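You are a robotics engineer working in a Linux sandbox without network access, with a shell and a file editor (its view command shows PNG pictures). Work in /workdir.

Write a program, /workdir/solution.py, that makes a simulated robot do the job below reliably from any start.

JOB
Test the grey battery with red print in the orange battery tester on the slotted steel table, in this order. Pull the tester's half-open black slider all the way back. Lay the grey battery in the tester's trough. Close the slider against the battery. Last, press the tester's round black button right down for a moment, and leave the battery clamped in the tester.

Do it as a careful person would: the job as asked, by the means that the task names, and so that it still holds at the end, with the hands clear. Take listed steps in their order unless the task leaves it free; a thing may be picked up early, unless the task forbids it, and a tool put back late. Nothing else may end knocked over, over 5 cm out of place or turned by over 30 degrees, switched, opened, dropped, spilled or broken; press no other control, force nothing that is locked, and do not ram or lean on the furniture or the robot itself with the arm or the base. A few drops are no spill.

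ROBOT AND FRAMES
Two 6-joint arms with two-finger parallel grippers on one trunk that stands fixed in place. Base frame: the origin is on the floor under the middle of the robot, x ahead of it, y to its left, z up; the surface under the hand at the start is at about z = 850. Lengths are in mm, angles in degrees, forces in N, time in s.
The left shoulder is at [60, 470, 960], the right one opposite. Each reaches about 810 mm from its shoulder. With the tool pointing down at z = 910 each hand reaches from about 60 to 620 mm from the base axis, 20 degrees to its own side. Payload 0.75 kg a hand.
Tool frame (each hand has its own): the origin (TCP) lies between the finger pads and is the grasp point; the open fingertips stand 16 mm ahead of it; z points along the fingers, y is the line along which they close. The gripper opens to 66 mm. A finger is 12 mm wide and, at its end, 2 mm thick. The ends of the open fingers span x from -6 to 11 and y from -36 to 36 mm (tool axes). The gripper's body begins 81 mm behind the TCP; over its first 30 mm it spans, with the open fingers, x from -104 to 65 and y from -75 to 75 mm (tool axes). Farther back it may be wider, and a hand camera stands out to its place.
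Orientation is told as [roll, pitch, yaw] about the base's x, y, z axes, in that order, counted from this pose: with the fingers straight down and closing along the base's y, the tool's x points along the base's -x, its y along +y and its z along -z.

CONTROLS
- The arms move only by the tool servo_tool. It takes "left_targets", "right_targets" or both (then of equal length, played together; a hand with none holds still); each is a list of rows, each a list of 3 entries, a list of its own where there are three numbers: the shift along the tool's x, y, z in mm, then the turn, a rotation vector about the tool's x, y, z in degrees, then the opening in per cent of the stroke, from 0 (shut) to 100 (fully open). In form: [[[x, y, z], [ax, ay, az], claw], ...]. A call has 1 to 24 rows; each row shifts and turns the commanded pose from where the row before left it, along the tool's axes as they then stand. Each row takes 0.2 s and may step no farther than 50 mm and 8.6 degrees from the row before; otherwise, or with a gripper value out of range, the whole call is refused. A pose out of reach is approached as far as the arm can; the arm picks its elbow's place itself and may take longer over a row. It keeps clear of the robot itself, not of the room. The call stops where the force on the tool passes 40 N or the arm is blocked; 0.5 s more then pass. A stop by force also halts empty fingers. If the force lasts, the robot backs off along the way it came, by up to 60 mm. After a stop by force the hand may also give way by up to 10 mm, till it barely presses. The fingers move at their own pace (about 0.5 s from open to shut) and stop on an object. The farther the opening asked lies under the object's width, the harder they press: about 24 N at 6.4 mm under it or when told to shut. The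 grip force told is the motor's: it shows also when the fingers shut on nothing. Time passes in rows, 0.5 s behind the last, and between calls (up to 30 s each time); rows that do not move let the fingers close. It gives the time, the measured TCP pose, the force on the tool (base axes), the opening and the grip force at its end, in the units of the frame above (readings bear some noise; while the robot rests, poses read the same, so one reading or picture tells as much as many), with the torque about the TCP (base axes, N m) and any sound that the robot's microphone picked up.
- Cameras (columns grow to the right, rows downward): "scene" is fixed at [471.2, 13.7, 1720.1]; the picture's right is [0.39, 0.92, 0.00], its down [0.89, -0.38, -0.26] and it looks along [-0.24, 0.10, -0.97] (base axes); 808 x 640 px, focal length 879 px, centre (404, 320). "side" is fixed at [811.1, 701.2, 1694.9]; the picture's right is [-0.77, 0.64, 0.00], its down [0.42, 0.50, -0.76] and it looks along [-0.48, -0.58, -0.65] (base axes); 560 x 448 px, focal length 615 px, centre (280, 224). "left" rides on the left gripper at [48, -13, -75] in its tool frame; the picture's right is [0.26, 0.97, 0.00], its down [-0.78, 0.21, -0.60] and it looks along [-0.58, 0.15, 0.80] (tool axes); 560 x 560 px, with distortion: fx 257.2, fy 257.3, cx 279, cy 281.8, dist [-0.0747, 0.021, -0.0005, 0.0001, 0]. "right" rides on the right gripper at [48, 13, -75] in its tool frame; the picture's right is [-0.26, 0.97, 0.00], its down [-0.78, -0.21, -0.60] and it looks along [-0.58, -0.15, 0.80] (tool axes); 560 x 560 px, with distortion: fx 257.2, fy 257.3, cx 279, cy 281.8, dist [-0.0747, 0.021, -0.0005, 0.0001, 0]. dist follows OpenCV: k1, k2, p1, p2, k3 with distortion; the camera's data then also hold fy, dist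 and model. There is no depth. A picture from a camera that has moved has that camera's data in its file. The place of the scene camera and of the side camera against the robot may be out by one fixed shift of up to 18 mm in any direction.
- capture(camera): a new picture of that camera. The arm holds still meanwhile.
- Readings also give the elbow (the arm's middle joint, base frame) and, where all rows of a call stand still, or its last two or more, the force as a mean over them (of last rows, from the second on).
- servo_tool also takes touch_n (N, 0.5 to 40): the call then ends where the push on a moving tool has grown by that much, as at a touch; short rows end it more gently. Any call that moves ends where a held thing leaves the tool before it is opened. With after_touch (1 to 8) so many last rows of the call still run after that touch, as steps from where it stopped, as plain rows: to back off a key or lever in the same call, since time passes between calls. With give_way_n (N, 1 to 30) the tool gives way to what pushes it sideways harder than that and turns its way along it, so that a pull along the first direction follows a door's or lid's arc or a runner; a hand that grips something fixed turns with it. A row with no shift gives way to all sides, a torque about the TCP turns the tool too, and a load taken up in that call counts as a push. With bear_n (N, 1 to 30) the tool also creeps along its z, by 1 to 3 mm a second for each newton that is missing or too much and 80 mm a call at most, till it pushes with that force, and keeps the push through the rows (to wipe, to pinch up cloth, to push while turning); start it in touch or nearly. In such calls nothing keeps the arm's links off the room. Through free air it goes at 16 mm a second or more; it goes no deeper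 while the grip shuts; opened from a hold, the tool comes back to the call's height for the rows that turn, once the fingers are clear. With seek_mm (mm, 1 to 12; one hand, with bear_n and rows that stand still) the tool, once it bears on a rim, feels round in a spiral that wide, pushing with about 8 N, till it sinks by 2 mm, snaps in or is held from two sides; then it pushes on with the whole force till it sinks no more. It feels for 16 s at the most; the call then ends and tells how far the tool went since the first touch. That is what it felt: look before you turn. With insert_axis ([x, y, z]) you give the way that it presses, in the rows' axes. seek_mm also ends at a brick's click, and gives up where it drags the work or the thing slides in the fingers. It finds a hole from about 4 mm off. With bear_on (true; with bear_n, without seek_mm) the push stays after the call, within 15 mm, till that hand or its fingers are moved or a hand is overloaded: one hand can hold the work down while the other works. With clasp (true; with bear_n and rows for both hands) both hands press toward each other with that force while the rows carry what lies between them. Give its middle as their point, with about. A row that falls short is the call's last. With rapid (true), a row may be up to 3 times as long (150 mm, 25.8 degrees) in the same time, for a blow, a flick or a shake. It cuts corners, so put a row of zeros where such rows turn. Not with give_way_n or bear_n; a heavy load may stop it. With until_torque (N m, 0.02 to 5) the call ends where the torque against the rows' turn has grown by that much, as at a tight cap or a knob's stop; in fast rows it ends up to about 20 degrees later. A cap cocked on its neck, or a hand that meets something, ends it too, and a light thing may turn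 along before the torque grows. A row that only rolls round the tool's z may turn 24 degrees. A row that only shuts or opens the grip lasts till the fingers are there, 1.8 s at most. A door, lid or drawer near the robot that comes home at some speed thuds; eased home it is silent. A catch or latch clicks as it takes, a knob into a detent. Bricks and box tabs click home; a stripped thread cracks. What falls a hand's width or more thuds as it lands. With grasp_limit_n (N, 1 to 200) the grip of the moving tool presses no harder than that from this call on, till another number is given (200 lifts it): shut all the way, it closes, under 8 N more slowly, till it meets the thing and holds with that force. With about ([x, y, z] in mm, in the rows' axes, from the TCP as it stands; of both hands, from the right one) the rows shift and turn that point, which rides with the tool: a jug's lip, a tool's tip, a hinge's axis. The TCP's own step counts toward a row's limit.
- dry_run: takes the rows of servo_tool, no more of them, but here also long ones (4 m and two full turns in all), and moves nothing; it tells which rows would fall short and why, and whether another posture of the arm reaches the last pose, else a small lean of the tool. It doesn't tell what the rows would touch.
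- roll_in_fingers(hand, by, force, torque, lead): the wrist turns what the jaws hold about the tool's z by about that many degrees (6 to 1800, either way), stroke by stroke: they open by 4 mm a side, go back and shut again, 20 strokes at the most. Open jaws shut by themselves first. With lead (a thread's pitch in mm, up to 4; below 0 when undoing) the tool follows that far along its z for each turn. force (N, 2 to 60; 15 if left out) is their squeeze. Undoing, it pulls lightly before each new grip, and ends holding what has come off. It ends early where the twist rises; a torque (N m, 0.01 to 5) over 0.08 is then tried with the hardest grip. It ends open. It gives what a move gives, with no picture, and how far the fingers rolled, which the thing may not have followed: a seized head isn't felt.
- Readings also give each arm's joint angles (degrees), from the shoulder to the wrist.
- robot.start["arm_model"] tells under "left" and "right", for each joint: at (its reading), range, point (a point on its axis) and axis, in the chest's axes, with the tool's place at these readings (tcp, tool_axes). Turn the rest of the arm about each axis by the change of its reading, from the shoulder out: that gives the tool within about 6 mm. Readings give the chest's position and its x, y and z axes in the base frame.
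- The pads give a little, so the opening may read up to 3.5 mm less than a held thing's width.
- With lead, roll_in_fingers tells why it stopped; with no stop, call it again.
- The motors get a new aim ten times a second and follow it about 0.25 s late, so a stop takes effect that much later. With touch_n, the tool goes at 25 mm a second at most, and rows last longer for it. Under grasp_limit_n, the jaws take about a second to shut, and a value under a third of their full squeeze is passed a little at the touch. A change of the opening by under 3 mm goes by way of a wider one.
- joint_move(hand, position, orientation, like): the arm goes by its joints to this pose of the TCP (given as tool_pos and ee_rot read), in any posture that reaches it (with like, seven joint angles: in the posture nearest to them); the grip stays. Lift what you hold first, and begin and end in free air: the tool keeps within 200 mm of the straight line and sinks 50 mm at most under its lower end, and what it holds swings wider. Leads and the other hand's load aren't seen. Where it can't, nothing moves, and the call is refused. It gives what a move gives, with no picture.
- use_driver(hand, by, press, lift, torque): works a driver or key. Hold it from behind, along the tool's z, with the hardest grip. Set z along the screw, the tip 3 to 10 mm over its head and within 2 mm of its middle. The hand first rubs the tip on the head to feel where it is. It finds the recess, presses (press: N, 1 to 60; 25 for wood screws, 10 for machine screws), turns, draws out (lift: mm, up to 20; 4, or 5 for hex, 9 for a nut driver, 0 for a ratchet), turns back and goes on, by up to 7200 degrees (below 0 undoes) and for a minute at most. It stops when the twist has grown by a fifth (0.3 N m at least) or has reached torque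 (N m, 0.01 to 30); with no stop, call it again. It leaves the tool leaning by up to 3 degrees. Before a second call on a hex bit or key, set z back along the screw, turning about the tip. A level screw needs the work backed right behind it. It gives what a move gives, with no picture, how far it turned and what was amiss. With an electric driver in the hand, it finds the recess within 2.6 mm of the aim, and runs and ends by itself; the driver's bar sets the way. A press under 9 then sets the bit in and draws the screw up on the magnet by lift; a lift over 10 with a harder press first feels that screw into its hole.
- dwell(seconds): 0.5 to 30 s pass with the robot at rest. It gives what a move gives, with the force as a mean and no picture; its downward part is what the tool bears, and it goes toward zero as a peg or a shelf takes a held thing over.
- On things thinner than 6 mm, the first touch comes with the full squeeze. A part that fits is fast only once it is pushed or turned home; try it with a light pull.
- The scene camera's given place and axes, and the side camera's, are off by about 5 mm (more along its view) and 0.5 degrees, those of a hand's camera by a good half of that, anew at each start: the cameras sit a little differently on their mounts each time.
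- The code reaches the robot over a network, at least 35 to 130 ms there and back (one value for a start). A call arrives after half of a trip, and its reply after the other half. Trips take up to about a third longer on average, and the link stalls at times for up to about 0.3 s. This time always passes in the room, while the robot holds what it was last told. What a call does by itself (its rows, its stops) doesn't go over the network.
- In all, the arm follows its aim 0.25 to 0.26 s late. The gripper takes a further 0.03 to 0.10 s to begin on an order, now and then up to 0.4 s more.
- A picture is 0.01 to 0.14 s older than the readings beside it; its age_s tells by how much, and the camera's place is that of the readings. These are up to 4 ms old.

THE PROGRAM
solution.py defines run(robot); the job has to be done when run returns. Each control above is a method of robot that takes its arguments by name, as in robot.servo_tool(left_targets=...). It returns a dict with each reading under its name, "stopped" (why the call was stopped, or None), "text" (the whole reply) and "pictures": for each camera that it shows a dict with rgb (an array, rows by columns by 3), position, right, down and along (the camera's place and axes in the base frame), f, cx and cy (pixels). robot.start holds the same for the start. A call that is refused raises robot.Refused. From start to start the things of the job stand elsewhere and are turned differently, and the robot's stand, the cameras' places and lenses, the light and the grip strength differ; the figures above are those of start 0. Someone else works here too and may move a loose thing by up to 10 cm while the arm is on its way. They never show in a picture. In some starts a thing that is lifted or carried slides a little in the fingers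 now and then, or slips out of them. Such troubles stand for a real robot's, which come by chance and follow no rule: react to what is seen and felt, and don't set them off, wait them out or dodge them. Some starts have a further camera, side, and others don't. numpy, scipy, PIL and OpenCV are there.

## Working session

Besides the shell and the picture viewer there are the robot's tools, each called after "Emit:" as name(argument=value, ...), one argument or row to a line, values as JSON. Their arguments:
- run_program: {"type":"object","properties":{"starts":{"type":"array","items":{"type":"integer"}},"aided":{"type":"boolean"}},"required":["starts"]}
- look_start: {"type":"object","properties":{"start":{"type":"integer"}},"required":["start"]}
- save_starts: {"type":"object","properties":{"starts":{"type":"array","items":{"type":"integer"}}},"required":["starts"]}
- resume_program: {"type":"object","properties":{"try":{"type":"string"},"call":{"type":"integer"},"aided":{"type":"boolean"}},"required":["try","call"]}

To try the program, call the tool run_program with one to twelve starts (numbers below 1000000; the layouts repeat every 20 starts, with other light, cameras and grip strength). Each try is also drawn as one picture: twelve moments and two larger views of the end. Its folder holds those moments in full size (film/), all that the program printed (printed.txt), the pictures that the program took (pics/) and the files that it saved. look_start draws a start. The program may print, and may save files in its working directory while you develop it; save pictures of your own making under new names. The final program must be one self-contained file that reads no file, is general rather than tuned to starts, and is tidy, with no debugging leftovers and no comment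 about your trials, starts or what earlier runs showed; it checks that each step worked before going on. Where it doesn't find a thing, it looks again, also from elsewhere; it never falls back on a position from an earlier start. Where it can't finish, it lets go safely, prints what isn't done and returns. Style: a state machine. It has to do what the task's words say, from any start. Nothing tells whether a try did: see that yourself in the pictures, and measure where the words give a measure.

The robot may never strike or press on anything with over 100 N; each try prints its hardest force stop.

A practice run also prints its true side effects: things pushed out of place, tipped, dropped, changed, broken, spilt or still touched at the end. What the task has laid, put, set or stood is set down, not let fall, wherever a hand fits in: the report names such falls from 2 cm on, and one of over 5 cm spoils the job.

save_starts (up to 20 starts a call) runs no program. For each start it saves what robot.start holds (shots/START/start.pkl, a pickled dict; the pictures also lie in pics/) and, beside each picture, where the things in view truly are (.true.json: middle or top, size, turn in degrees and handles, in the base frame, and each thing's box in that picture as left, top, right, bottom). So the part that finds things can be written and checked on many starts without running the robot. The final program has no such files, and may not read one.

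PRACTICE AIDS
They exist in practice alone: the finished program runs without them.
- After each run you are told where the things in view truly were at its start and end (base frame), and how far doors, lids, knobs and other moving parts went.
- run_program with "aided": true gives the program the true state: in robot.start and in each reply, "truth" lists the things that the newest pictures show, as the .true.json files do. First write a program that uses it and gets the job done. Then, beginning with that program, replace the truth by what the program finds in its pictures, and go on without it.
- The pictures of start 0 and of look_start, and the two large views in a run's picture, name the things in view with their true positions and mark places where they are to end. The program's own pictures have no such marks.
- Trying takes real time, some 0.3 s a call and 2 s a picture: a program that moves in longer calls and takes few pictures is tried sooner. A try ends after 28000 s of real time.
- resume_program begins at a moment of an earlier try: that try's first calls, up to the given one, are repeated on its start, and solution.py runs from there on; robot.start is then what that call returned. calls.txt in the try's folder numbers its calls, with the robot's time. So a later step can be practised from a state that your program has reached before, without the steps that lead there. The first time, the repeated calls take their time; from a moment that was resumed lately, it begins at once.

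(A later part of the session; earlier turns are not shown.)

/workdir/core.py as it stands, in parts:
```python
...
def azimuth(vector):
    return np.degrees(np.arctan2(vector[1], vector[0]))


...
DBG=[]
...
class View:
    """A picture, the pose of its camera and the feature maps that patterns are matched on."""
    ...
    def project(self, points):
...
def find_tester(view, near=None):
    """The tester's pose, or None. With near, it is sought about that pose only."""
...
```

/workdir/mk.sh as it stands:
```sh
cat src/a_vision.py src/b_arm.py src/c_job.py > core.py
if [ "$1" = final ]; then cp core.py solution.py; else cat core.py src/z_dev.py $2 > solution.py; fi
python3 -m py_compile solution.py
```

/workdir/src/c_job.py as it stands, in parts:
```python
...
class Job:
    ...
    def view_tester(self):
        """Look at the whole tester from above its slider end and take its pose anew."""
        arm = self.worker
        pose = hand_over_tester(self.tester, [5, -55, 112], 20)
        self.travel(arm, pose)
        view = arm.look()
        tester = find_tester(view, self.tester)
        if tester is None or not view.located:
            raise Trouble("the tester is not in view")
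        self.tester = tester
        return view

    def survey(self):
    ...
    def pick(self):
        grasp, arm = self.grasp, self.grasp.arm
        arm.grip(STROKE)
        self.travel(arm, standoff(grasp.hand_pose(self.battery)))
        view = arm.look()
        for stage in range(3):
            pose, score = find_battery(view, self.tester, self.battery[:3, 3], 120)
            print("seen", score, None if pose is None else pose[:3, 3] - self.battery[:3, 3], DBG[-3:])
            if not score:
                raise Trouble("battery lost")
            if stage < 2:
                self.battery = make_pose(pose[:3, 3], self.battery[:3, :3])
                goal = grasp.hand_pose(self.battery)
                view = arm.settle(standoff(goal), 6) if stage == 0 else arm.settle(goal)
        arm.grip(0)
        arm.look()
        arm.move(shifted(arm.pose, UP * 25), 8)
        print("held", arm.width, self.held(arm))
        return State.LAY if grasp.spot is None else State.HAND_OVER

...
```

Emit:
run_program(
  starts=[4],
  aided=true,
)

```text
start 4: the program ran to its end; ended at 44 s after 27 calls; force stops 0; side effects: none; picture: runs/004_start4/film.png
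truly, at the start (base frame, mm): tester contact slider middle [443.0, -155.0, 890.0], slid to 13.0 (shut 0.0, open 30.0); zinc carbon battery middle [438.0, 19.0, 875.0], turned -147.0 degrees; battery tester trough top [443.0, -117.0, 872.0], turned -90.0 degrees; battery test button middle [405.0, -165.0, 876.0], slid to -0.0 (shut 0.0, open 3.0); light meter switch middle [606.0, -382.0, 923.0], turned to -18.0 degrees (shut -18.0, open 18.0); battery tester middle [430.0, -130.0, 874.0], turned -90.0 degrees; light meter middle [645.0, -350.0, 878.0], turned -90.0 degrees; alkaline battery middle [593.0, 1.0, 879.0], turned -115.0 degrees; alkaline battery middle [593.0, 58.0, 879.0], turned -140.0 degrees; rechargeable battery middle [645.0, -1.0, 879.0], turned -65.0 degrees; rechargeable battery middle [645.0, 56.0, 879.0], turned -90.0 degrees; battery tray middle [645.0, 30.0, 858.0], turned -88.0 degrees; alkaline battery middle [697.0, 54.0, 879.0], turned -40.0 degrees
truly, at the end (base frame, mm): tester contact slider middle [442.0, -174.0, 890.0], slid to 30.0 (shut 0.0, open 30.0); zinc carbon battery middle [438.0, 19.0, 875.0], turned -147.0 degrees; battery tester trough top [442.0, -119.0, 872.0], turned -90.0 degrees; battery test button middle [404.0, -167.0, 876.0], slid to -0.0 (shut 0.0, open 3.0); battery tester middle [429.0, -132.0, 874.0], turned -90.0 degrees; alkaline battery middle [593.0, 1.0, 879.0], turned -115.0 degrees; alkaline battery middle [593.0, 58.0, 879.0], turned -140.0 degrees; rechargeable battery middle [645.0, -1.0, 879.0], turned -65.0 degrees; battery tray middle [645.0, 30.0, 858.0], turned -88.0 degrees; rechargeable battery middle [645.0, 56.0, 879.0], turned -90.0 degrees; alkaline battery middle [697.0,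 54.0, 879.0], turned -40.0 degrees; torch bulb middle [765.0, -70.0, 869.0], turned -90.0 degrees; torch bulb middle [765.0, -110.0, 869.0], turned -90.0 degrees; bulb rack middle [765.0, -130.0, 858.0], turned -90.0 degrees; blackened torch bulb middle [765.0, -150.0, 869.0], turned -90.0 degrees; light meter middle [645.0, -350.0, 878.0], turned -90.0 degrees
truly, parts that move: tester contact slider slides from 0 (shut) to 30 (open) mm: 13 at the start, 12.7 to 30 on the way, 30 at the end; battery test button slides from 0 (shut) to 3 (open) mm: -0 at the start, -0 to -0 on the way, -0 at the end; light meter switch turns from -18 (shut) to 18 (open) degrees: -18 at the start, -18 to -18 on the way, -18 at the end; limit switch roller lever turns from 0 (shut) to 9 (open) degrees: -0 at the start, -0 to -0 on the way, -0 at the end
```

```bash
cd /workdir && grep -v '^$' runs/004_start4/printed.txt | cut -c1-260
```

```text
== SURVEY
   look#0 left ok=True jump [ 1.4  -5.25 -0.2 ] 0.9 shift [ 1.4  -5.25 -0.2 ] cpu 0.22
   look#1 right ok=True jump [ 5.67  3.53 -1.63] 3.5 shift [ 5.67  3.53 -1.63] cpu 0.21
== OPEN_SLIDER
   move left to [ 314.  378. 1050.] by [ 22.3 365.7   0.7] off [ 0.2 -0.9  0.5] 0.8 F [10.7 -6.   5.6] w 65.9 q [ 19. -18. 111.  -0.  86.  -1.] lag [ 0.47 -0.4  -0.09 -0.83  0.31  0.42]
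   move right to [ 422. -190.  970.] by [  -4.8  170.6 -105.9] off [0.3 0.2 3.4] 0.6 F [ 0.5 -1.4  4.9] w 65.9 q [ 30.  13.  94.  21.  65. 116.] lag [ 0.12  0.45  0.54  0.45 -0.47  0.18]
   look#2 right ok=True jump [ 0.77 -0.95 -1.53] 0.7 shift [ 6.44  2.58 -3.16] cpu 0.11
slider 12.8075
   grip right (48.0,) -> 47.9 F [2.4 0.1 6. ]
   move right to [ 450. -161.  932.] by [ 27.2  30.  -32.7] off [-0.3  0.2  1.9] 0.3 F [-15.7 -10.4  -0.8] w 47.9 q [ 31.  22.  87.  21.  62. 117.] lag [ 0.09  0.49 -0.38  0.61 -0.33  0.06]
   look#3 right ok=True jump [ 0.1   0.03 -0.15] 0.1 shift [ 6.54  2.61 -3.31] cpu 0.09
   move right to [ 450. -161.  907.] by [ -0.4   0.1 -23. ] off [-0.6  0.5  1. ] 0.4 F [3.6 2.5 6.3] w 47.9 q [ 31.  24.  89.  22.  59. 115.] lag [-0.06  0.34  0.77  0.54 -0.65 -0.33]
   look#4 right ok=True jump [-0.53  0.04  0.28] 0.1 shift [ 6.01  2.65 -3.03] cpu 0.08
   grip right (0, 14) -> 24.3 F [4.8 3.7 7.4]
   move right to [ 450. -183.  907.] by [ -0.7 -22.    1.5] off [ 0.2 -3.3  1.4] 0.3 F [18.3 12.   1.8] w 24.3 q [ 29.  22.  92.  23.  58. 112.] lag [-0.32 -1.21  0.89  0.18 -0.12 -0.49]
   look#5 right ok=True jump [-0.2  -0.09 -0.11] 0.1 shift [ 5.81  2.56 -3.14] cpu 0.10
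   grip right (44.0,) -> 44.6 F [14.9  9.1 -0.4]
   move right to [ 448. -182.  965.] by [ 0.   0.  61.6] off [-2.1  2.9  8. ] 1.2 F [-1.6  0.7 -9.7] w 44.6 q [ 29.  19.  86.  20.  68. 117.] lag [ 0.04 -2.05 -0.    0.31 -0.11  0.1 ]
== OPEN_SLIDER
   move right to [ 442. -191.  970.] by [-8.3 -5.6 12.9] off [ 0.2 -0.5 -2.2] 0.4 F [18.  11.2  1.5] w 44.6 q [ 28.  16.  88.  21.  67. 116.] lag [-0.2  -1.92  1.05  0.79 -0.72 -0.29]
   look#6 right ok=True jump [ 0.58 -0.33 -0.22] 0.3 shift [ 6.38  2.23 -3.36] cpu 0.10
slider 29.65
== FIND_BATTERY
battery [437.68   9.88 875.  ] right 35 11.796026196582488 0.2 False
== PICK
   grip right (66.0,) -> 65.9 F [18.2  9.7  1.2]
   move right to [407.   4. 965.] by [-35.3 194.   -7.4] off [0.3 2.9 2.6] 0.6 F [ -5.7 -18.5   0. ] w 65.9 q [ 67.  29.  82. -58.  52.  90.] lag [ 0.17  0.41 -0.7   0.13 -0.05 -0.04]
   look#7 right ok=True jump [-0.17  7.81  6.97] 0.9 shift [ 6.21 10.04  3.61] cpu 0.09
seen 1.2847520466893911 [10.15  9.96  0.  ] [array([0.51, 0.04, 0.03, 0.06, 0.  , 0.78]), array([0.87, 0.62, 0.5 , 0.39, 0.  , 0.95]), array([0.87, 0.62, 0.46, 0.44, 0.01, 0.95])]
   move right to [418.  14. 949.] by [ 10.6   4.9 -20.4] off [1.1 2.1 5.4] 0.8 F [0.2 5.4 5.2] w 65.9 q [ 66.  32.  83. -61.  48.  94.] lag [-0.15  0.34  0.21  0.44 -0.29  0.07]
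   look#8 right ok=True jump [-0.34 -0.01 -0.81] 0.1 shift [ 5.87 10.03  2.8 ] cpu 0.07
   move right to [418.  14. 949.] by [1.4 2.  6.1] off [-0.5  0.9 -0.1] 0.4 F [-1.5 -4.4 -7.6] w 65.9 q [ 66.  32.  82. -61.  49.  94.] lag [-0.11 -2.05 -0.25  0.52 -0.26  0.17]
   look#9 right ok=True jump [0.01 0.27 0.67] 0.1 shift [ 5.88 10.3   3.47] cpu 0.09
seen 1.2585526480106637 [0.06 0.03 0.  ] [array([0.87, 0.62, 0.46, 0.44, 0.01, 0.95]), array([1.26, 0.62, 0.02, 0.  , 0.  , 0.94]), array([0.73, 0.29, 0.32, 0.07, 0.  , 0.93])]
   move right to [442.  19. 884.] by [ 24.    5.7 -65.8] off [0.5 1.8 3.3] 0.3 F [ -9.7 -16.7   3.9] w 65.9 q [ 64.  40.  81. -67.  44. 101.] lag [-0.13  0.23 -0.64  0.62 -0.51 -0.32]
   look#10 right ok=True jump [-0.46  0.26 -0.63] 0.3 shift [ 5.41 10.56  2.85] cpu 0.09
   move right to [442.  19. 884.] by [0.9 1.5 3.9] off [ 0.9 -1.4  0.1] 0.4 F [-0.9 -3.2 -7.5] w 65.9 q [ 64.  40.  80. -67.  44. 101.] lag [ 0.08 -2.08 -0.41  0.06 -0.11  0.31]
   look#11 right ok=True jump [ 0.16 -0.13  0.2 ] 0.1 shift [ 5.58 10.43  3.05] cpu 0.09
seen 0.0 None [array([1.26, 0.62, 0.02, 0.  , 0.  , 0.94]), array([0.73, 0.29, 0.32, 0.07, 0.  , 0.93]), array([0.64, 0.55, 0.  , 0.16, 0.09, 0.29])]
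Traceback (most recent call last):
  File "solution.py", line 1025, in run
    try: _run(robot)
         ~~~~^^^^^^^
  File "solution.py", line 994, in run
    Job(robot).run()
    ~~~~~~~~~~~~~~^^
  File "solution.py", line 990, in run
    state = getattr(self, state.name.lower())()
  File "solution.py", line 906, in pick
    raise Trouble("battery lost")
<run_path>.Trouble: battery lost
Traceback (most recent call last):
  File "solution.py", line 1025, in run
    try: _run(robot)
         ~~~~^^^^^^^
  File "solution.py", line 994, in run
    Job(robot).run()
    ~~~~~~~~~~~~~~^^
  File "solution.py", line 990, in run
    state = getattr(self, state.name.lower())()
  File "solution.py", line 906, in pick
    raise Trouble("battery lost")
<run_path>.Trouble: battery lost
```

View /workdir/runs/004_start4/film.png

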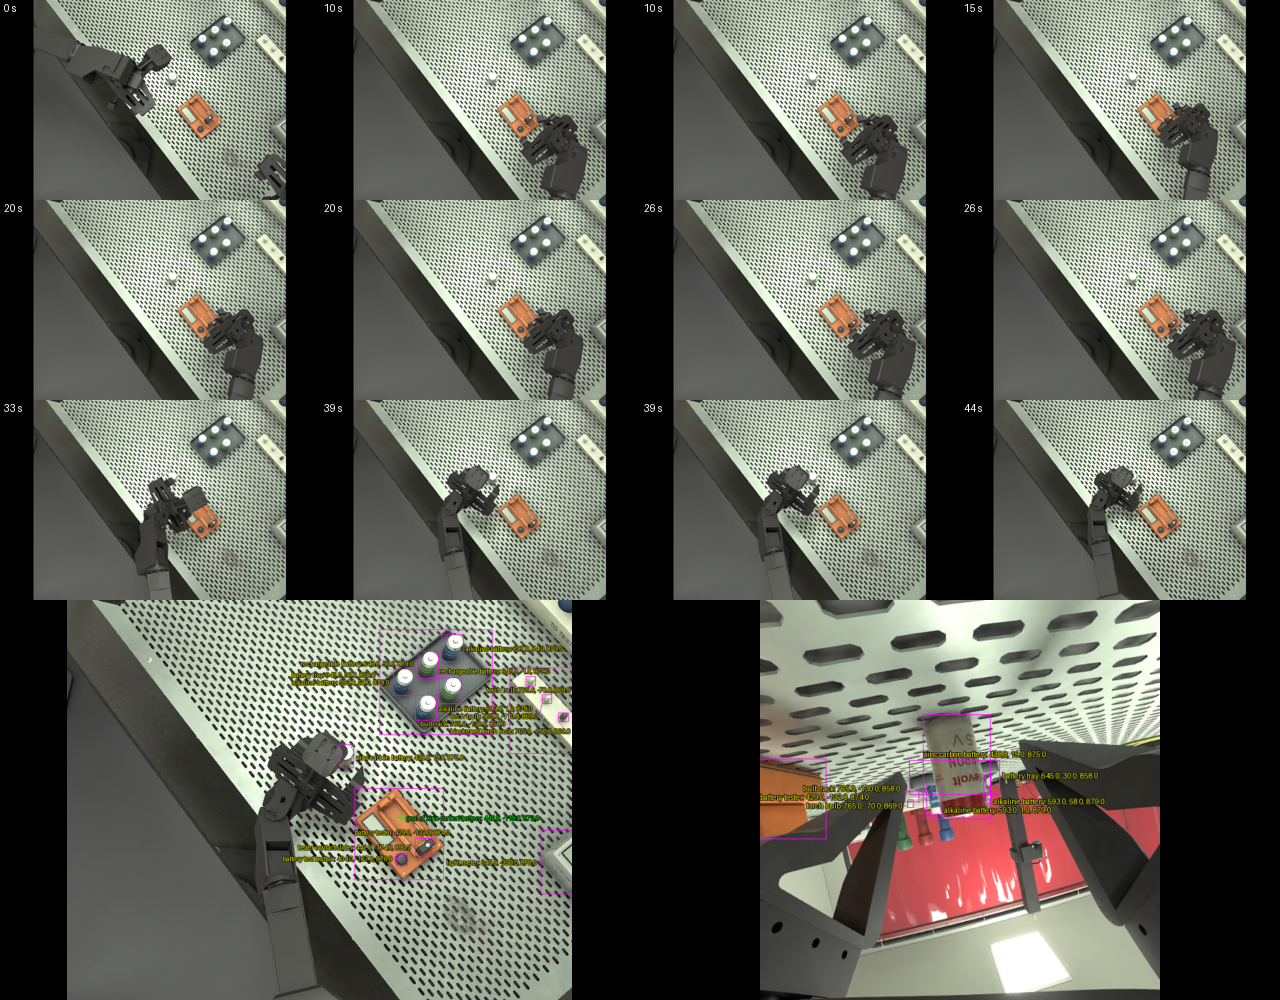

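```bash
cd /workdir && cat mont.py && cat > sheet.py <<'E'
import sys, pickle, cv2, numpy as np
run=sys.argv[1]; ids=[int(a) for a in sys.argv[2:]]
import glob
d=glob.glob(f'runs/{int(run):03d}_*')[0]
L=pickle.load(open(d+'/log.pkl','rb'))
ids=ids or list(range(len(L)))
n=2 if len(ids)<=4 else 3 if len(ids)<=9 else 4 if len(ids)<=16 else 6
s=1400//n if n>2 else 560
ims=[]
for i in ids:
    im=np.ascontiguousarray(L[i]['pic']['rgb'][...,::-1]); im=cv2.resize(im,(s,s),interpolation=cv2.INTER_AREA)
    cv2.putText(im,f"{i} {L[i]['hand'][0]}",(4,20),0,0.7,(0,255,255),2); ims.append(im)
while len(ims)%n: ims.append(ims[0]*0)
cv2.imwrite('v/sheet.png',np.vstack([np.hstack(ims[k:k+n]) for k in range(0,len(ims),n)]))
E
python3 sheet.py 4 2 3 4 5 6 7 9 10 11
```

```text
import pickle,json,glob,cv2,numpy as np
def crop(i,cam,name,half=70,scale=3):
    s=pickle.load(open(f'shots/{i}/start.pkl','rb'))
    im=s['pictures'][cam]['rgb']
    for t in json.load(open(f'shots/{i}/pics/000_{cam}.true.json'))['things']:
        if t['name']==name and 'box' in t:
            b=t['box'];cx=(b[0]+b[2])//2;cy=(b[1]+b[3])//2
            p=cv2.copyMakeBorder(im,half,half,half,half,cv2.BORDER_CONSTANT)
            return cv2.resize(p[cy:cy+2*half,cx:cx+2*half],None,fx=scale,fy=scale,interpolation=cv2.INTER_CUBIC)
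    return np.zeros((2*half*scale,2*half*scale,3),np.uint8)
def grid(ims,n):
    while len(ims)%n: ims.append(ims[0]*0)
    return np.vstack([np.hstack(ims[i:i+n]) for i in range(0,len(ims),n)])
if __name__=='__main__':
    ims=[crop(0,c,'battery tester',85,4) for c in ['scene','left','right','side']]
    cv2.imwrite('v/t0.png',grid(ims,2)[...,::-1])
    ims=[cv2.resize(pickle.load(open(f'shots/{i}/start.pkl','rb'))['pictures']['scene']['rgb'],None,fx=.5,fy=.5,interpolation=cv2.INTER_AREA) for i in range(20)]
    cv2.imwrite('v/scenes.png',grid(ims,5)[...,::-1])
    ims=[cv2.resize(pickle.load(open(f'shots/{i}/start.pkl','rb'))['pictures']['left']['rgb'],None,fx=.7,fy=.7,interpolation=cv2.INTER_AREA) for i in range(20)]
    cv2.imwrite('v/lefts.png',grid(ims,5)[...,::-1])
```

View /workdir/v/sheet.png

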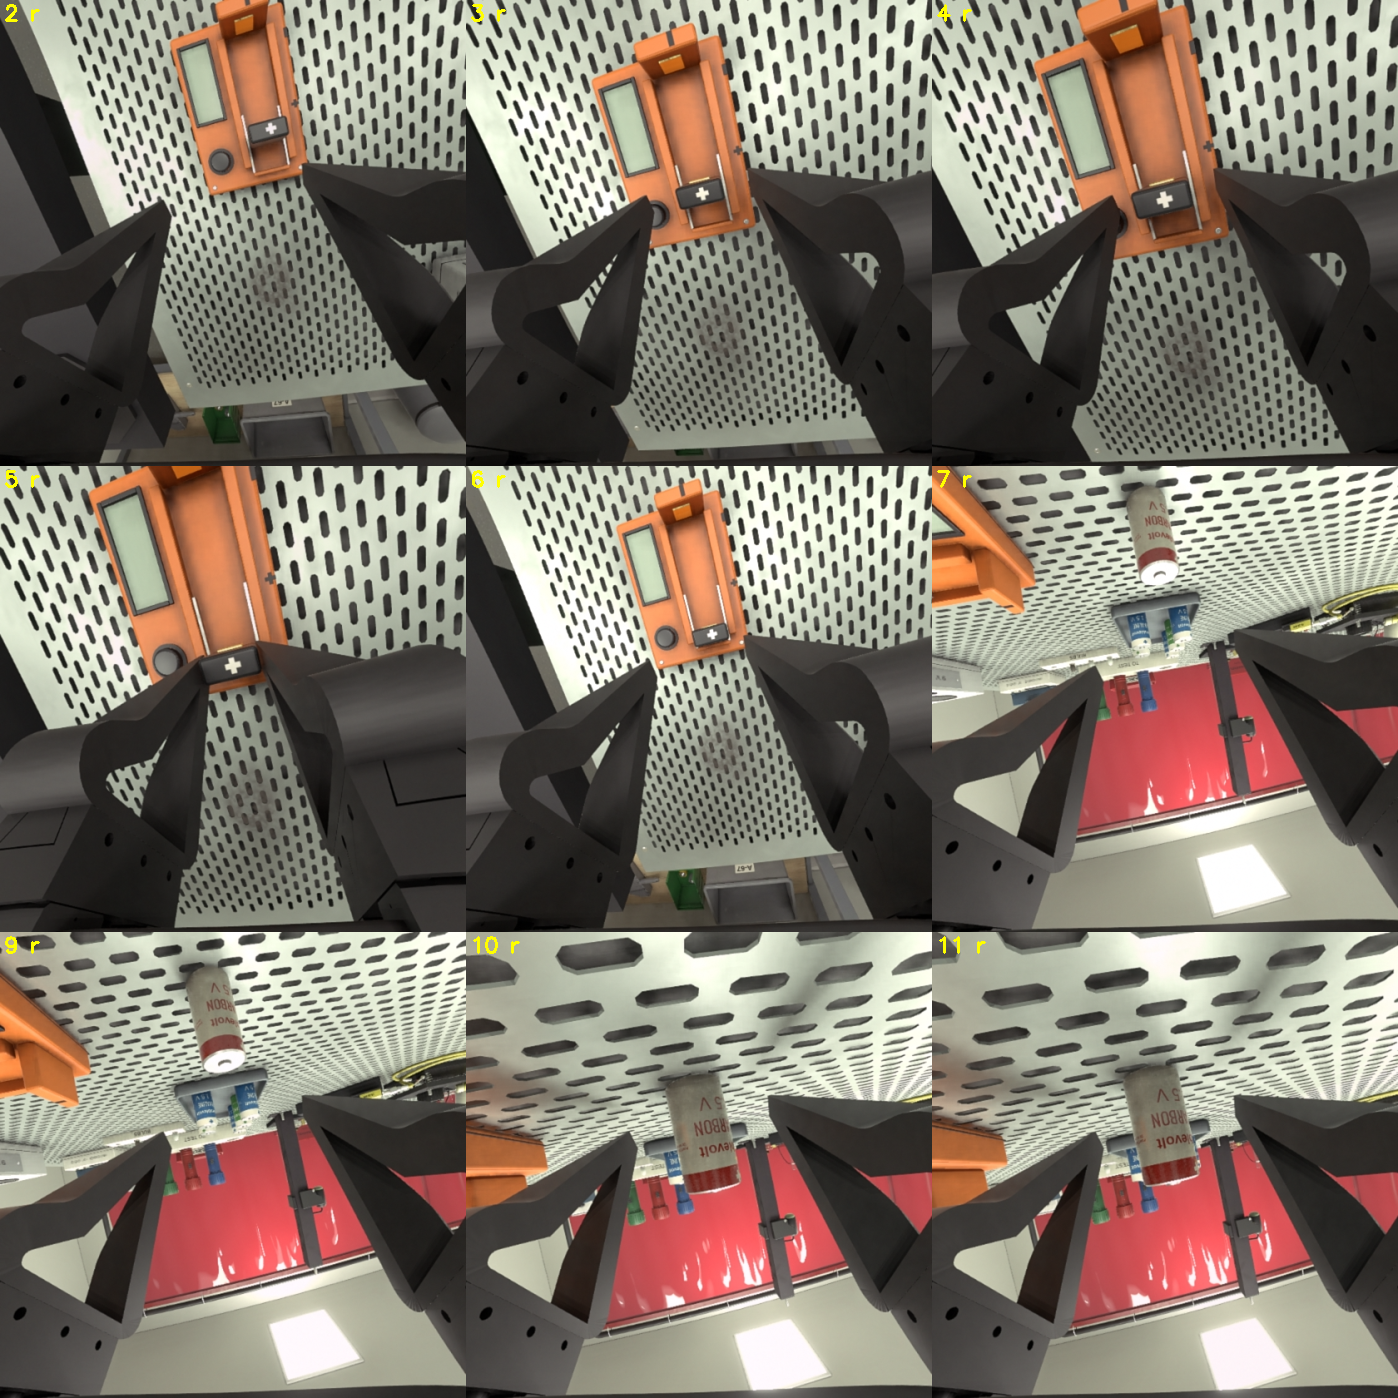

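```bash
cd /workdir && python3 - <<'E'
s=open('src/c_job.py').read()
s=s.replace("for stage in range(3):","for stage in range(2):")
s=s.replace("        self.tester = tester\n        return view","        self.tester = tester\n        print('tester', tester[:3, 3], azimuth(tester[:2, 0]))\n        return view")
open('src/c_job.py','w').write(s)
E
sh mk.sh
```

```text
(no output)
```

Emit:
run_program(
  starts=[4],
  aided=true,
)

```text
start 4: the program ran to its end; ended at 108 s after 78 calls; force stops 0; side effects: none; picture: runs/005_start4/film.png
truly, at the start (base frame, mm): tester contact slider middle [443.0, -155.0, 890.0], slid to 13.0 (shut 0.0, open 30.0); zinc carbon battery middle [438.0, 19.0, 875.0], turned -147.0 degrees; battery tester trough top [443.0, -117.0, 872.0], turned -90.0 degrees; battery test button middle [405.0, -165.0, 876.0], slid to -0.0 (shut 0.0, open 3.0); light meter switch middle [606.0, -382.0, 923.0], turned to -18.0 degrees (shut -18.0, open 18.0); battery tester middle [430.0, -130.0, 874.0], turned -90.0 degrees; light meter middle [645.0, -350.0, 878.0], turned -90.0 degrees; alkaline battery middle [593.0, 1.0, 879.0], turned -115.0 degrees; alkaline battery middle [593.0, 58.0, 879.0], turned -140.0 degrees; rechargeable battery middle [645.0, -1.0, 879.0], turned -65.0 degrees; rechargeable battery middle [645.0, 56.0, 879.0], turned -90.0 degrees; battery tray middle [645.0, 30.0, 858.0], turned -88.0 degrees; alkaline battery middle [697.0, 54.0, 879.0], turned -40.0 degrees
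truly, at the end (base frame, mm): tester contact slider middle [437.0, -143.0, 890.0], slid to 0.7 (shut 0.0, open 30.0); zinc carbon battery middle [435.0, -111.0, 885.0], turned -178.0 degrees; battery tester trough top [436.0, -117.0, 872.0], turned -88.0 degrees; battery test button middle [399.0, -167.0, 876.0], slid to -0.0 (shut 0.0, open 3.0); battery tester middle [424.0, -131.0, 874.0], turned -88.0 degrees; light meter switch middle [606.0, -382.0, 923.0], turned to -18.0 degrees (shut -18.0, open 18.0); alkaline battery middle [593.0, 1.0, 879.0], turned -115.0 degrees; light meter middle [645.0, -350.0, 878.0], turned -90.0 degrees; rechargeable battery middle [645.0, -1.0, 879.0], turned -65.0 degrees; alkaline battery middle [593.0, 58.0, 879.0], turned -140.0 degrees; battery tray middle [645.0, 30.0, 858.0], turned -88.0 degrees; rechargeable battery middle [645.0, 56.0, 879.0], turned -90.0 degrees; blackened torch bulb middle [765.0, -150.0, 869.0], turned -90.0 degrees; bulb rack middle [765.0, -130.0, 858.0], turned -90.0 degrees; torch bulb middle [765.0, -110.0, 869.0], turned -90.0 degrees; torch bulb middle [765.0, -70.0, 869.0], turned -90.0 degrees
truly, parts that move: tester contact slider slides from 0 (shut) to 30 (open) mm: 13 at the start, 0.7 to 30 on the way, 0.7 at the end; battery test button slides from 0 (shut) to 3 (open) mm: -0 at the start, -0 to 3 on the way, -0 at the end; light meter switch turns from -18 (shut) to 18 (open) degrees: -18 at the start, -18 to -18 on the way, -18 at the end; limit switch roller lever turns from 0 (shut) to 9 (open) degrees: -0 at the start, -0 to -0 on the way, -0 at the end
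```

```bash
cd /workdir && grep -v '^$' runs/005_start4/printed.txt | cut -c1-230 | tail -n +30; python3 sheet.py 5 12 13 14 15 16 17 18 19 20 21 22 23 24 25 26 27
```

```text
   look#7 right ok=True jump [-0.35  7.94  6.98] 0.9 shift [ 6.09 10.13  3.55] cpu 0.07
seen 1.284515980631113 [10.28  9.93  0.  ] [array([1.28, 0.64, 0.02, 0.01, 0.  , 0.95]), array([0.73, 0.25, 0.26, 0.03, 0.  , 0.9 ]), array([0.87, 0.62, 0.51, 0.39, 0.01, 0.95])]
   move right to [418.  13. 949.] by [ 10.    4.9 -19.3] off [1.3 1.6 4.4] 0.9 F [0.  3.1 6. ] w 66.0 q [ 66.  32.  83. -61.  48.  94.] lag [-0.15  0.35  0.26  0.57 -0.52  0.1 ]
   look#8 right ok=True jump [-0.47  0.26 -0.48] 0.2 shift [ 5.63 10.39  3.07] cpu 0.08
seen 1.3941391801199643 [27.98 77.01  0.  ] [array([0.75, 0.46, 0.14, 0.63, 0.  , 0.93]), array([0.56, 0.05, 0.01, 0.01, 0.  , 0.78]), array([0.8 , 0.72, 0.55, 0.68, 0.  , 0.97])]
   move right to [470.  96. 884.] by [ 54.2  83.3 -60.2] off [-1.   1.8  3. ] 0.8 F [-14.2 -31.    2.3] w 66.0 q [ 65.  59.  44. -53.  54.  80.] lag [-0.04  0.   -0.13  0.3  -0.32  0.46]
   look#9 right ok=True jump [ 1.21 -2.14  0.86] 0.5 shift [6.84 8.25 3.93] cpu 0.08
   move right to [470.  96. 884.] by [-2.3  3.8  2.1] off [-1.6  0.7  1.9] 0.2 F [ 4.5 10.7 -4.8] w 66.0 q [ 65.  59.  44. -53.  53.  81.] lag [ 0.26 -2.01 -0.44  0.43 -0.2   0.26]
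   look#10 right ok=True jump [-0.09  0.27  0.33] 0.1 shift [6.74 8.52 4.26] cpu 0.10
   move right to [470.  96. 884.] by [-1.5  0.4  1.6] off [ 0.8 -1.4  0.8] 0.3 F [-0.4 -0.4 -7.3] w 66.0 q [ 65.  59.  44. -53.  53.  81.] lag [ 0.17 -2.13 -0.39  0.48  0.08  0.38]
   look#11 right ok=True jump [ 0.11 -0.1  -0.22] 0.0 shift [6.85 8.42 4.04] cpu 0.08
   grip right (0,) -> 24.6 F [-3.2 -9.4  0.8]
   look#12 right ok=True jump [ 0.02 -0.04  0.14] 0.0 shift [6.87 8.37 4.18] cpu 0.09
   move right to [469.  96. 909.] by [ 0.  0. 25.] off [0.6 0.5 8.9] 0.8 F [-0.8 -1.4 -9.8] w 24.6 q [ 65.  58.  42. -51.  55.  77.] lag [ 0.13 -2.93 -0.34  0.35  0.08  0.26]
   look#13 right ok=True jump [ 0.38 -0.33  0.03] 0.1 shift [7.26 8.05 4.21] cpu 0.09
held 24.6 (None, array([0.85, 0.47, 0.02, 0.33, 0.14, 0.81]))
== LAY
   move right to [469.  96. 965.] by [ 0.   0.  64.9] off [ 0.1 -0.1 -2. ] 0.2 F [-1.1 -4.4 -9. ] w 24.6 q [ 65.  55.  34. -46.  62.  68.] lag [ 0.11 -2.82 -0.23  0.37  0.02  0.07]
   move right to [ 441. -194.  970.] by [ -28.  -289.5    3. ] off [ -0.4  -0.5 -10.6] 1.4 F [15.3  8.4 -1.7] w 24.6 q [ 27.  14.  91.  23.  66. 112.] lag [-0.03 -1.6   0.4   0.29  0.02  0.36]
   look#14 right ok=True jump [-1.01 -5.73 -7.75] 1.1 shift [ 6.24  2.32 -3.54] cpu 0.09
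tester [ 436.47 -131.55  850.  ] -0.6186296875000009
held 24.6 (array([ 5.2, -0. , -0.3]), array([ 0.,  1., -0.]), array([1.3 , 0.66, 0.02, 0.02, 0.01, 0.92]))
   move right to [ 449. -130.  946.] by [  8.6  69.4 -26.9] off [ 0.8  1.3 -1.4] 0.4 F [-14.9  -9.3  -1. ] w 24.6 q [ 30.  20.  91.  39.  56. 105.] lag [ 0.24  0.37 -0.13  0.72 -0.8  -0.4 ]
   look#15 right ok=True jump [-0.6   0.45 -1.1 ] 0.7 shift [ 5.64  2.77 -4.65] cpu 0.11
held 24.6 (array([ 5.4, -0. , -0.8]), array([ 0. ,  3.5, -0. ]), array([1.21, 0.8 , 0.05, 0.25, 0.32, 0.9 ]))
   move right to [ 449. -130.  903.] by [  1.4   0.8 -43.4] off [-1.9 -0.8 -3.5] 0.5 F [3.4 1.4 5.4] w 24.6 q [ 30.  24.  93.  42.  51. 100.] lag [-0.07  0.53  0.57  0.61 -0.28 -0.38]
   look#16 right ok=True jump [-0.46 -0.01  0.16] 0.1 shift [ 5.18  2.76 -4.49] cpu 0.09
   move right to [ 449. -130.  903.] by [-1.3 -0.8 -3.6] off [0.9 1.  0.4] 0.1 F [1.5 1.4 4.1] w 24.6 q [29. 24. 94. 42. 51. 99.] lag [-0.05  0.56  0.22  0.63  0.18 -0.27]
   look#17 right ok=True jump [-0.14  0.32  0.15] 0.0 shift [ 5.03  3.09 -4.33] cpu 0.09
held 24.6 (array([ 5.8,  0. , -0.7]), array([-0.,  3., -0.]), array([1.24, 0.83, 0.05, 0.28, 0.37, 0.94]))
   move right to [ 449. -130.  888.] by [  1.1   0.6 -14.8] off [-2.3 -1.1 -5.1] 0.8 F [-1.9 -1.6  9.2] w 24.6 q [29. 25. 94. 44. 49. 97.] lag [ 0.05  0.88  0.51  0.21 -0.39  0.04]
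   look#18 right ok=True jump [-0.08 -0.32  0.04] 0.1 shift [ 4.96  2.77 -4.29] cpu 0.09
held 24.6 (array([ 5.1, -0. , -0.3]), array([-0.,  1., -0.]), array([1.29, 0.83, 0.06, 0.22, 0.27, 0.93])) (array([-2.27, -0.78, -2.14]), np.float64(0.8200438572030833))
   grip right (40.0,) -> 39.5 F [-0.4 -1.   6.1]
   move right to [ 452. -130.  965.] by [ 0.   0.  73.7] off [ 1.   0.8 -2.7] 0.2 F [ 1.7  0.7 -8.8] w 39.7 q [ 29.  20.  88.  39.  58. 107.] lag [ 0.26 -1.86 -0.42  0.11  0.16  0.34]
== CLOSE_SLIDER
   move right to [ 441. -194.  970.] by [-10.4 -63.2   2.4] off [ 1.  -0.9 -3. ] 0.4 F [ 0.3  0.7 -9. ] w 39.7 q [ 28.  16.  88.  22.  69. 115.] lag [-0.08 -1.78 -0.3  -0.13  0.1   0.33]
   look#19 right ok=True jump [ 1.21 -0.73  0.97] 0.7 shift [ 6.16  2.05 -3.33] cpu 0.10
tester [ 431.78 -131.66  850.  ] 1.0313703124999993
slider 29.65 0.8330780193209648 [[ 0.12  0.99  0.  ]
 [13.62 -5.77 35.  ]]
   grip right (48.0,) -> 47.5 F [ 1.2  0.4 -7.4]
   move right to [ 445. -180.  932.] by [  3.5  13.9 -43.2] off [-1.4 -1.  -1. ] 0.3 F [-1.9 -1.5  3.8] w 47.5 q [ 29.  20.  90.  23.  63. 112.] lag [ 0.31  0.44  0.52  0.28 -0.37 -0.11]
   look#20 right ok=True jump [-0.02  0.31 -0.04] 0.1 shift [ 6.14  2.35 -3.37] cpu 0.09
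   move right to [ 445. -180.  907.] by [ -1.4  -1.2 -25.9] off [-0.4 -0.8 -0.8] 0.4 F [2.6 1.6 6.4] w 47.5 q [ 29.  21.  92.  23.  59. 110.] lag [ 0.25  0.57  0.56  0.25 -0.23  0.04]
   look#21 right ok=True jump [-0.17  0.18  0.18] 0.1 shift [ 5.97  2.53 -3.19] cpu 0.11
   grip right (0, 14) -> 24.2 F [3.6 1.2 7.1]
   move right to [ 445. -146.  907.] by [-0.6 34.   1.5] off [0.1 2.5 1.3] 0.5 F [-16.5 -13.   -1.5] w 24.2 q [ 33.  25.  87.  22.  60. 115.] lag [ 0.5   0.44 -0.28  0.14 -0.32  0.46]
   look#22 right ok=True jump [0.41 0.1  0.  ] 0.2 shift [ 6.38  2.63 -3.18] cpu 0.10
   grip right (44.0,) -> 44.4 F [-7.6 -7.   0.1]
   move right to [ 443. -146.  965.] by [ 0.   0.  59.2] off [-0.6 -0.  -1.6] 0.1 F [ -0.7  -0.7 -10. ] w 44.4 q [ 33.  21.  81.  20.  69. 120.] lag [ 0.13 -1.97 -0.02  0.15 -0.06  0.21]
== CLOSE_SLIDER
   move right to [ 438. -194.  970.] by [ -6.2 -48.    3.4] off [-0.1 -0.9 -2.9] 0.3 F [18.3 10.3  1.5] w 44.4 q [ 28.  15.  89.  21.  68. 114.] lag [-0.24 -1.75  0.79  0.41 -0.42 -0.34]
   look#23 right ok=True jump [ 0.02 -0.33 -0.14] 0.4 shift [ 6.4   2.31 -3.32] cpu 0.09
tester [ 431.88 -129.06  850.  ] 0.8457453124999993
slider 0.544125 0.8291084012016654 [[-0.03  1.    0.  ]
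 [ 9.1   3.   35.  ]]
== PRESS
   grip right (0,) -> 0.2 F [17.6 10.8  1.5]
   move right to [ 407. -172.  929.] by [-30.8  21.1 -44.1] off [ 1.  -0.  -0.4] 0.3 F [4.1 1.5 7.6] w 0.2 q [ 35.  16.  95.  17.  61. 120.] lag [ 0.1   0.83  0.35  0.29 -0.18 -0.12]
   look#24 right ok=True jump [0.18 0.82 0.65] 0.5 shift [ 6.58  3.13 -2.67] cpu 0.10
   move right to [ 407. -172.  899.] by [  0.8  -0.9 -31. ] off [-0.   0.5  1.3] 0.4 F [2.5 2.7 6.3] w 0.2 q [ 35.  18.  98.  17.  57. 119.] lag [-0.16  0.65  0.6   0.61 -0.4  -0.44]
   look#25 right ok=True jump [-0.29  0.06  0.31] 0.1 shift [ 6.28  3.19 -2.35] cpu 0.09
   move right to [ 407. -172.  894.] by [ 0.2  0.4 -4. ] off [-0.1  0.6 -0.3] 0.2 F [2.  3.3 7.4] w 0.2 q [ 34.  19.  98.  17.  56. 118.] lag [-0.09  0.61  0.75  0.68 -0.67 -0.38]
   look#26 right ok=True jump [0.24 0.22 0.02] 0.1 shift [ 6.53  3.41 -2.34] cpu 0.06
press 0 (array([-0.37,  0.36, -0.34]), np.float64(0.12773044169679496)) [2.  3.3 7.4] [-0.09  0.61  0.75  0.68 -0.67 -0.38]
   move right to [ 407. -172.  891.] by [-0.4  0.3 -3.3] off [-0.6  0.  -1. ] 0.2 F [5.5 1.1 7.8] w 0.2 q [ 35.  19.  99.  17.  55. 118.] lag [ 0.19  0.78  0.59  0.78 -0.26 -0.54]
   look#27 right ok=True jump [-0.06  0.01  0.09] 0.1 shift [ 6.47  3.42 -2.25] cpu 0.09
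press -3 (array([-0.51,  0.03,  1.96]), np.float64(0.22147594518162608)) [5.5 1.1 7.8] [ 0.19  0.78  0.59  0.78 -0.26 -0.54]
   move right to [ 407. -172.  888.] by [-0.4  0.  -4. ] off [-0.5 -0.4 -3.3] 0.5 F [-1.  -1.6  9.8] w 0.2 q [ 34.  19.  99.  18.  55. 117.] lag [ 0.28  0.95  0.74  0.4  -0.57  0.04]
   look#28 right ok=True jump [-0.09 -0.29 -0.02] 0.1 shift [ 6.38  3.14 -2.27] cpu 0.07
press -6 (array([-0.48, -0.16,  2.75]), np.float64(0.501611641287788)) [-1.  -1.6  9.8] [ 0.28  0.95  0.74  0.4  -0.57  0.04]
   move right to [ 407. -172.  885.] by [-0.5 -0.1 -6.2] off [-0.9 -0.2 -6. ] 0.5 F [-0.3 -3.7 16.9] w 0.2 q [ 34.  19.  99.  18.  55. 118.] lag [ 0.29  1.27  0.82  0.35 -0.79 -0.29]
   look#29 right ok=True jump [-0.29  0.06  0.04] 0.0 shift [ 6.09  3.2  -2.24] cpu 0.08
press -9 (array([-0.57, -0.23,  3.  ]), np.float64(0.5588163470292992)) [-0.3 -3.7 16.9] [ 0.29  1.27  0.82  0.35 -0.79 -0.29]
   move right to [ 407. -172.  882.] by [-0.5 -0.1 -8.9] off [-0.6 -0.5 -9. ] 0.8 F [-5.4 -6.1 18.5] w 0.2 q [ 34.  19.  99.  18.  55. 117.] lag [ 0.28  1.66  0.83  0.23 -0.96 -0.2 ]
   look#30 right ok=True jump [ 0.02 -0.08 -0.03] 0.1 shift [ 6.11  3.12 -2.26] cpu 0.06
press -12 (array([-0.66, -0.38,  3.01]), np.float64(0.6864216879488071)) [-5.4 -6.1 18.5] [ 0.28  1.66  0.83  0.23 -0.96 -0.2 ]
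   move right to [ 408. -172.  965.] by [ 0.   0.  74.2] off [ 1.  -0.3 -0.9] 0.3 F [ 0.4 -0.7 -9.6] w 0.2 q [ 35.  13.  92.  16.  66. 122.] lag [ 0.12 -1.55 -0.54  0.29  0.39  0.03]
   grip right (66.0,) -> 66.2 F [ 9.1  4.2 -2.2]
== CHECK
   move right to [ 438. -191.  970.] by [ 31.  -19.2   1.6] off [-0.5 -0.9 -0.1] 0.3 F [-16.   -7.1  -3.4] w 66.2 q [ 28.  16.  89.  21.  68. 114.] lag [-0.23  0.34  0.16  0.69 -0.17 -0.36]
   look#31 right ok=True jump [ 0.2  -0.75 -1.14] 0.5 shift [ 6.31  2.37 -3.41] cpu 0.09
tester [ 431.95 -129.04  850.  ] 0.7209640624999991
slider 0.455875
```

View /workdir/v/sheet.png

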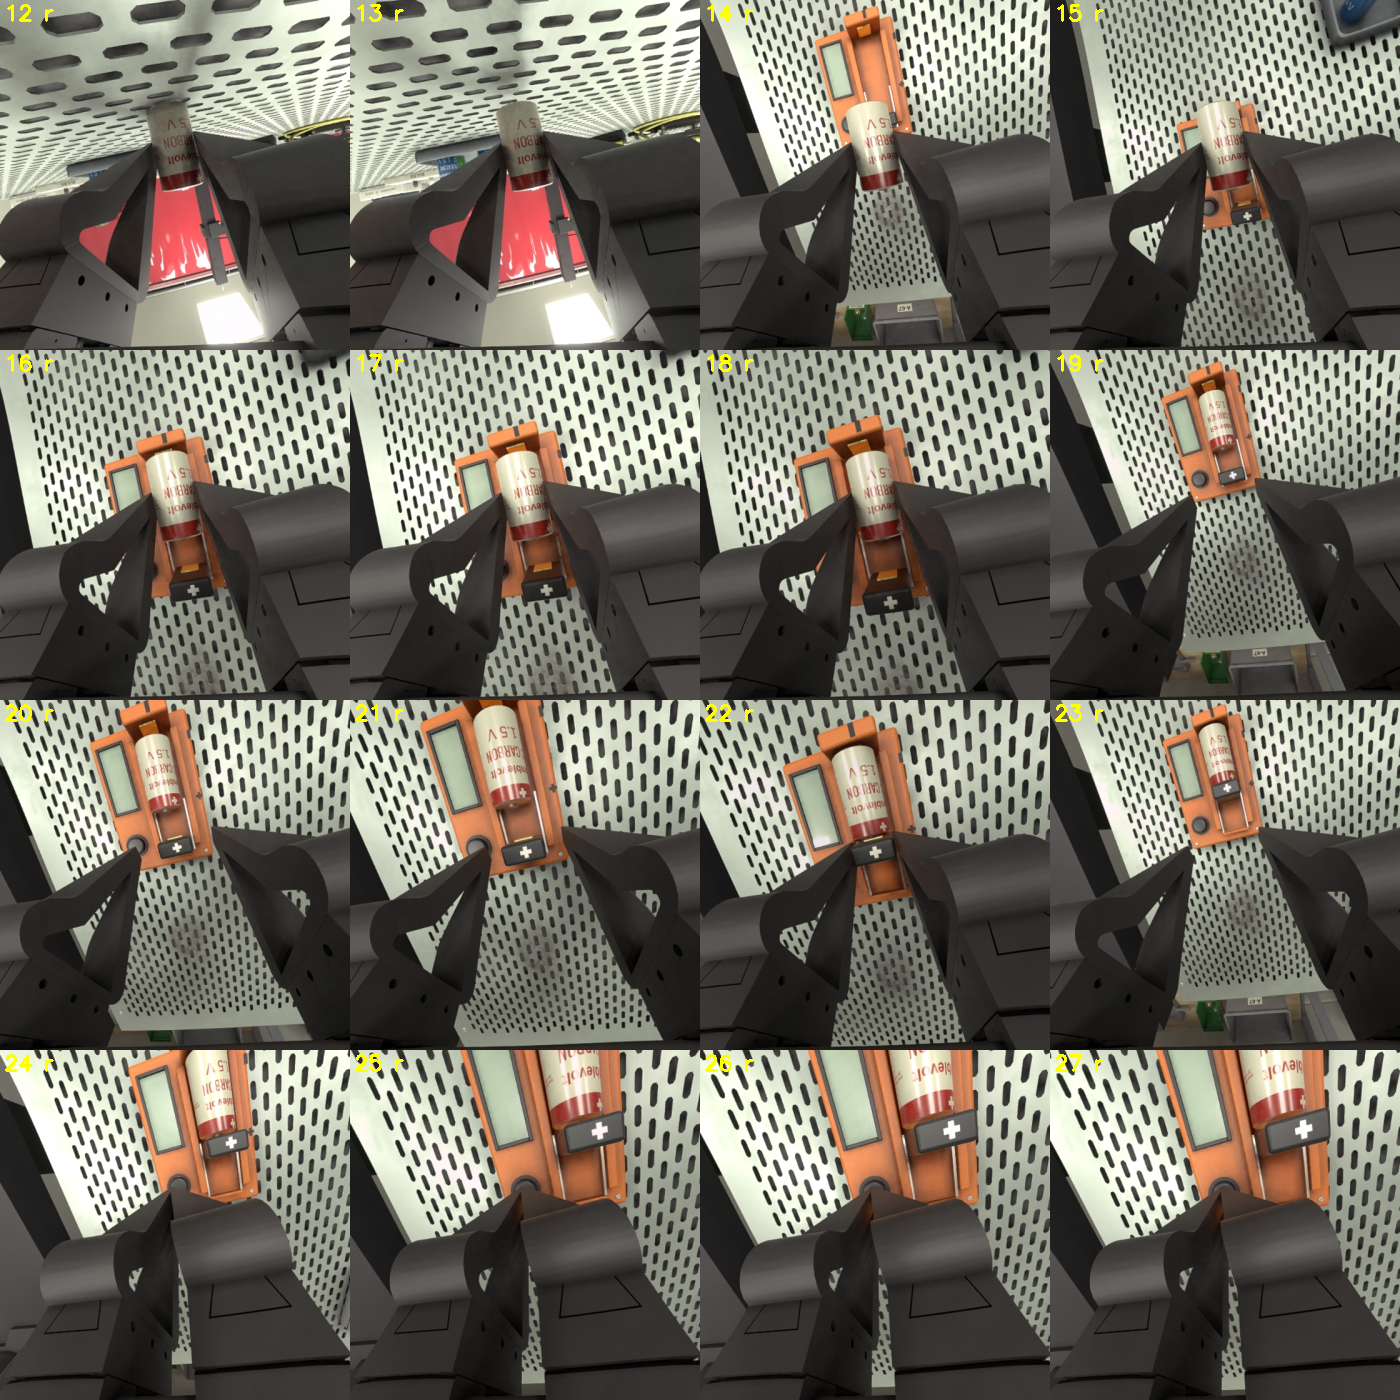

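```bash
cd /workdir && cat > ev.py <<'E'
import sys, pickle, cv2, numpy as np, glob
from core import *
import core
np.set_printoptions(suppress=True, linewidth=200, precision=2)
def load(run):
    d=glob.glob(f'runs/{int(run):03d}_*')[0]
    return pickle.load(open(d+'/log.pkl','rb'))
def view(e):
    v=View(e['pic'],e['pose']); v.located=e['located']; return v
def thing(e,name):
    t=e['truth']
    if isinstance(t,dict): t=t.get('things',t)
    for x in t or []:
        if x['name']==name: return x
def ring(z,r=13,n=60):
    a=np.linspace(0,2*np.pi,n); return np.c_[r*np.cos(a),r*np.sin(a),np.full(n,z)]
def draw(im,v,pts,col,sc=1,o=(0,0)):
    u,w=v.project(pts)
    p=np.c_[(u-o[0]+.5)*sc-.5,(w-o[1]+.5)*sc-.5]
    cv2.polylines(im,[np.round(p*16).astype(np.int32)],False,col,1,cv2.LINE_AA,4)
def zoom(e,v,center,half=60,sc=5,im=None):
    u,w=v.project(np.array([center],float)); o=(int(u[0])-half,int(w[0])-half)
    im=e['pic']['rgb'][...,::-1] if im is None else im
    p=cv2.copyMakeBorder(np.ascontiguousarray(im),400,400,400,400,0)[o[1]+400:o[1]+400+2*half,o[0]+400:o[0]+400+2*half]
    return cv2.resize(p,None,fx=sc,fy=sc,interpolation=cv2.INTER_CUBIC),o
def tile(ims,n):
    ims=list(ims)
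    while len(ims)%n: ims.append(ims[0]*0)
    return np.vstack([np.hstack(ims[i:i+n]) for i in range(0,len(ims),n)])
E
cat > t1.py <<'E'
from ev import *
L=load(5)
print(L[8]['truth'] if not isinstance(L[8]['truth'],list) else L[8]['truth'][:1])
for i,e in enumerate(L):
    if e['truth'] is None: continue
    b=thing(e,'zinc carbon battery'); t=thing(e,'battery tester'); s=thing(e,'battery test button')
    v=view(e); T=find_tester(v,e['tester']) 
    print(i,b and (b['middle'],b.get('turn'),b.get('axis')),t and (t['middle'],t.get('turn')), None if T is None else (T[:2,3],round(azimuth(T[:2,0]),1)), core.DBG[-1], e['tool'][:3,3])
E
python3 t1.py
```

```text
[{'name': 'tester contact slider', 'centre': [441.0, -175.0, 890.0], 'handles': [[441.0, -175.0, 901.0]], 'moves': 'slides', 'axis': [0.01, -1.0, 0.0], 'now': 30.0, 'shut_open': [0.0, 30.0]}]Traceback (most recent call last):
  File "/workdir/t1.py", line 8, in <module>
    print(i,b and (b['middle'],b.get('turn'),b.get('axis')),t and (t['middle'],t.get('turn')), None if T is None else (T[:2,3],round(azimuth(T[:2,0]),1)), core.DBG[-1], e['tool'][:3,3])
                   ~^^^^^^^^^^
KeyError: 'middle'
```

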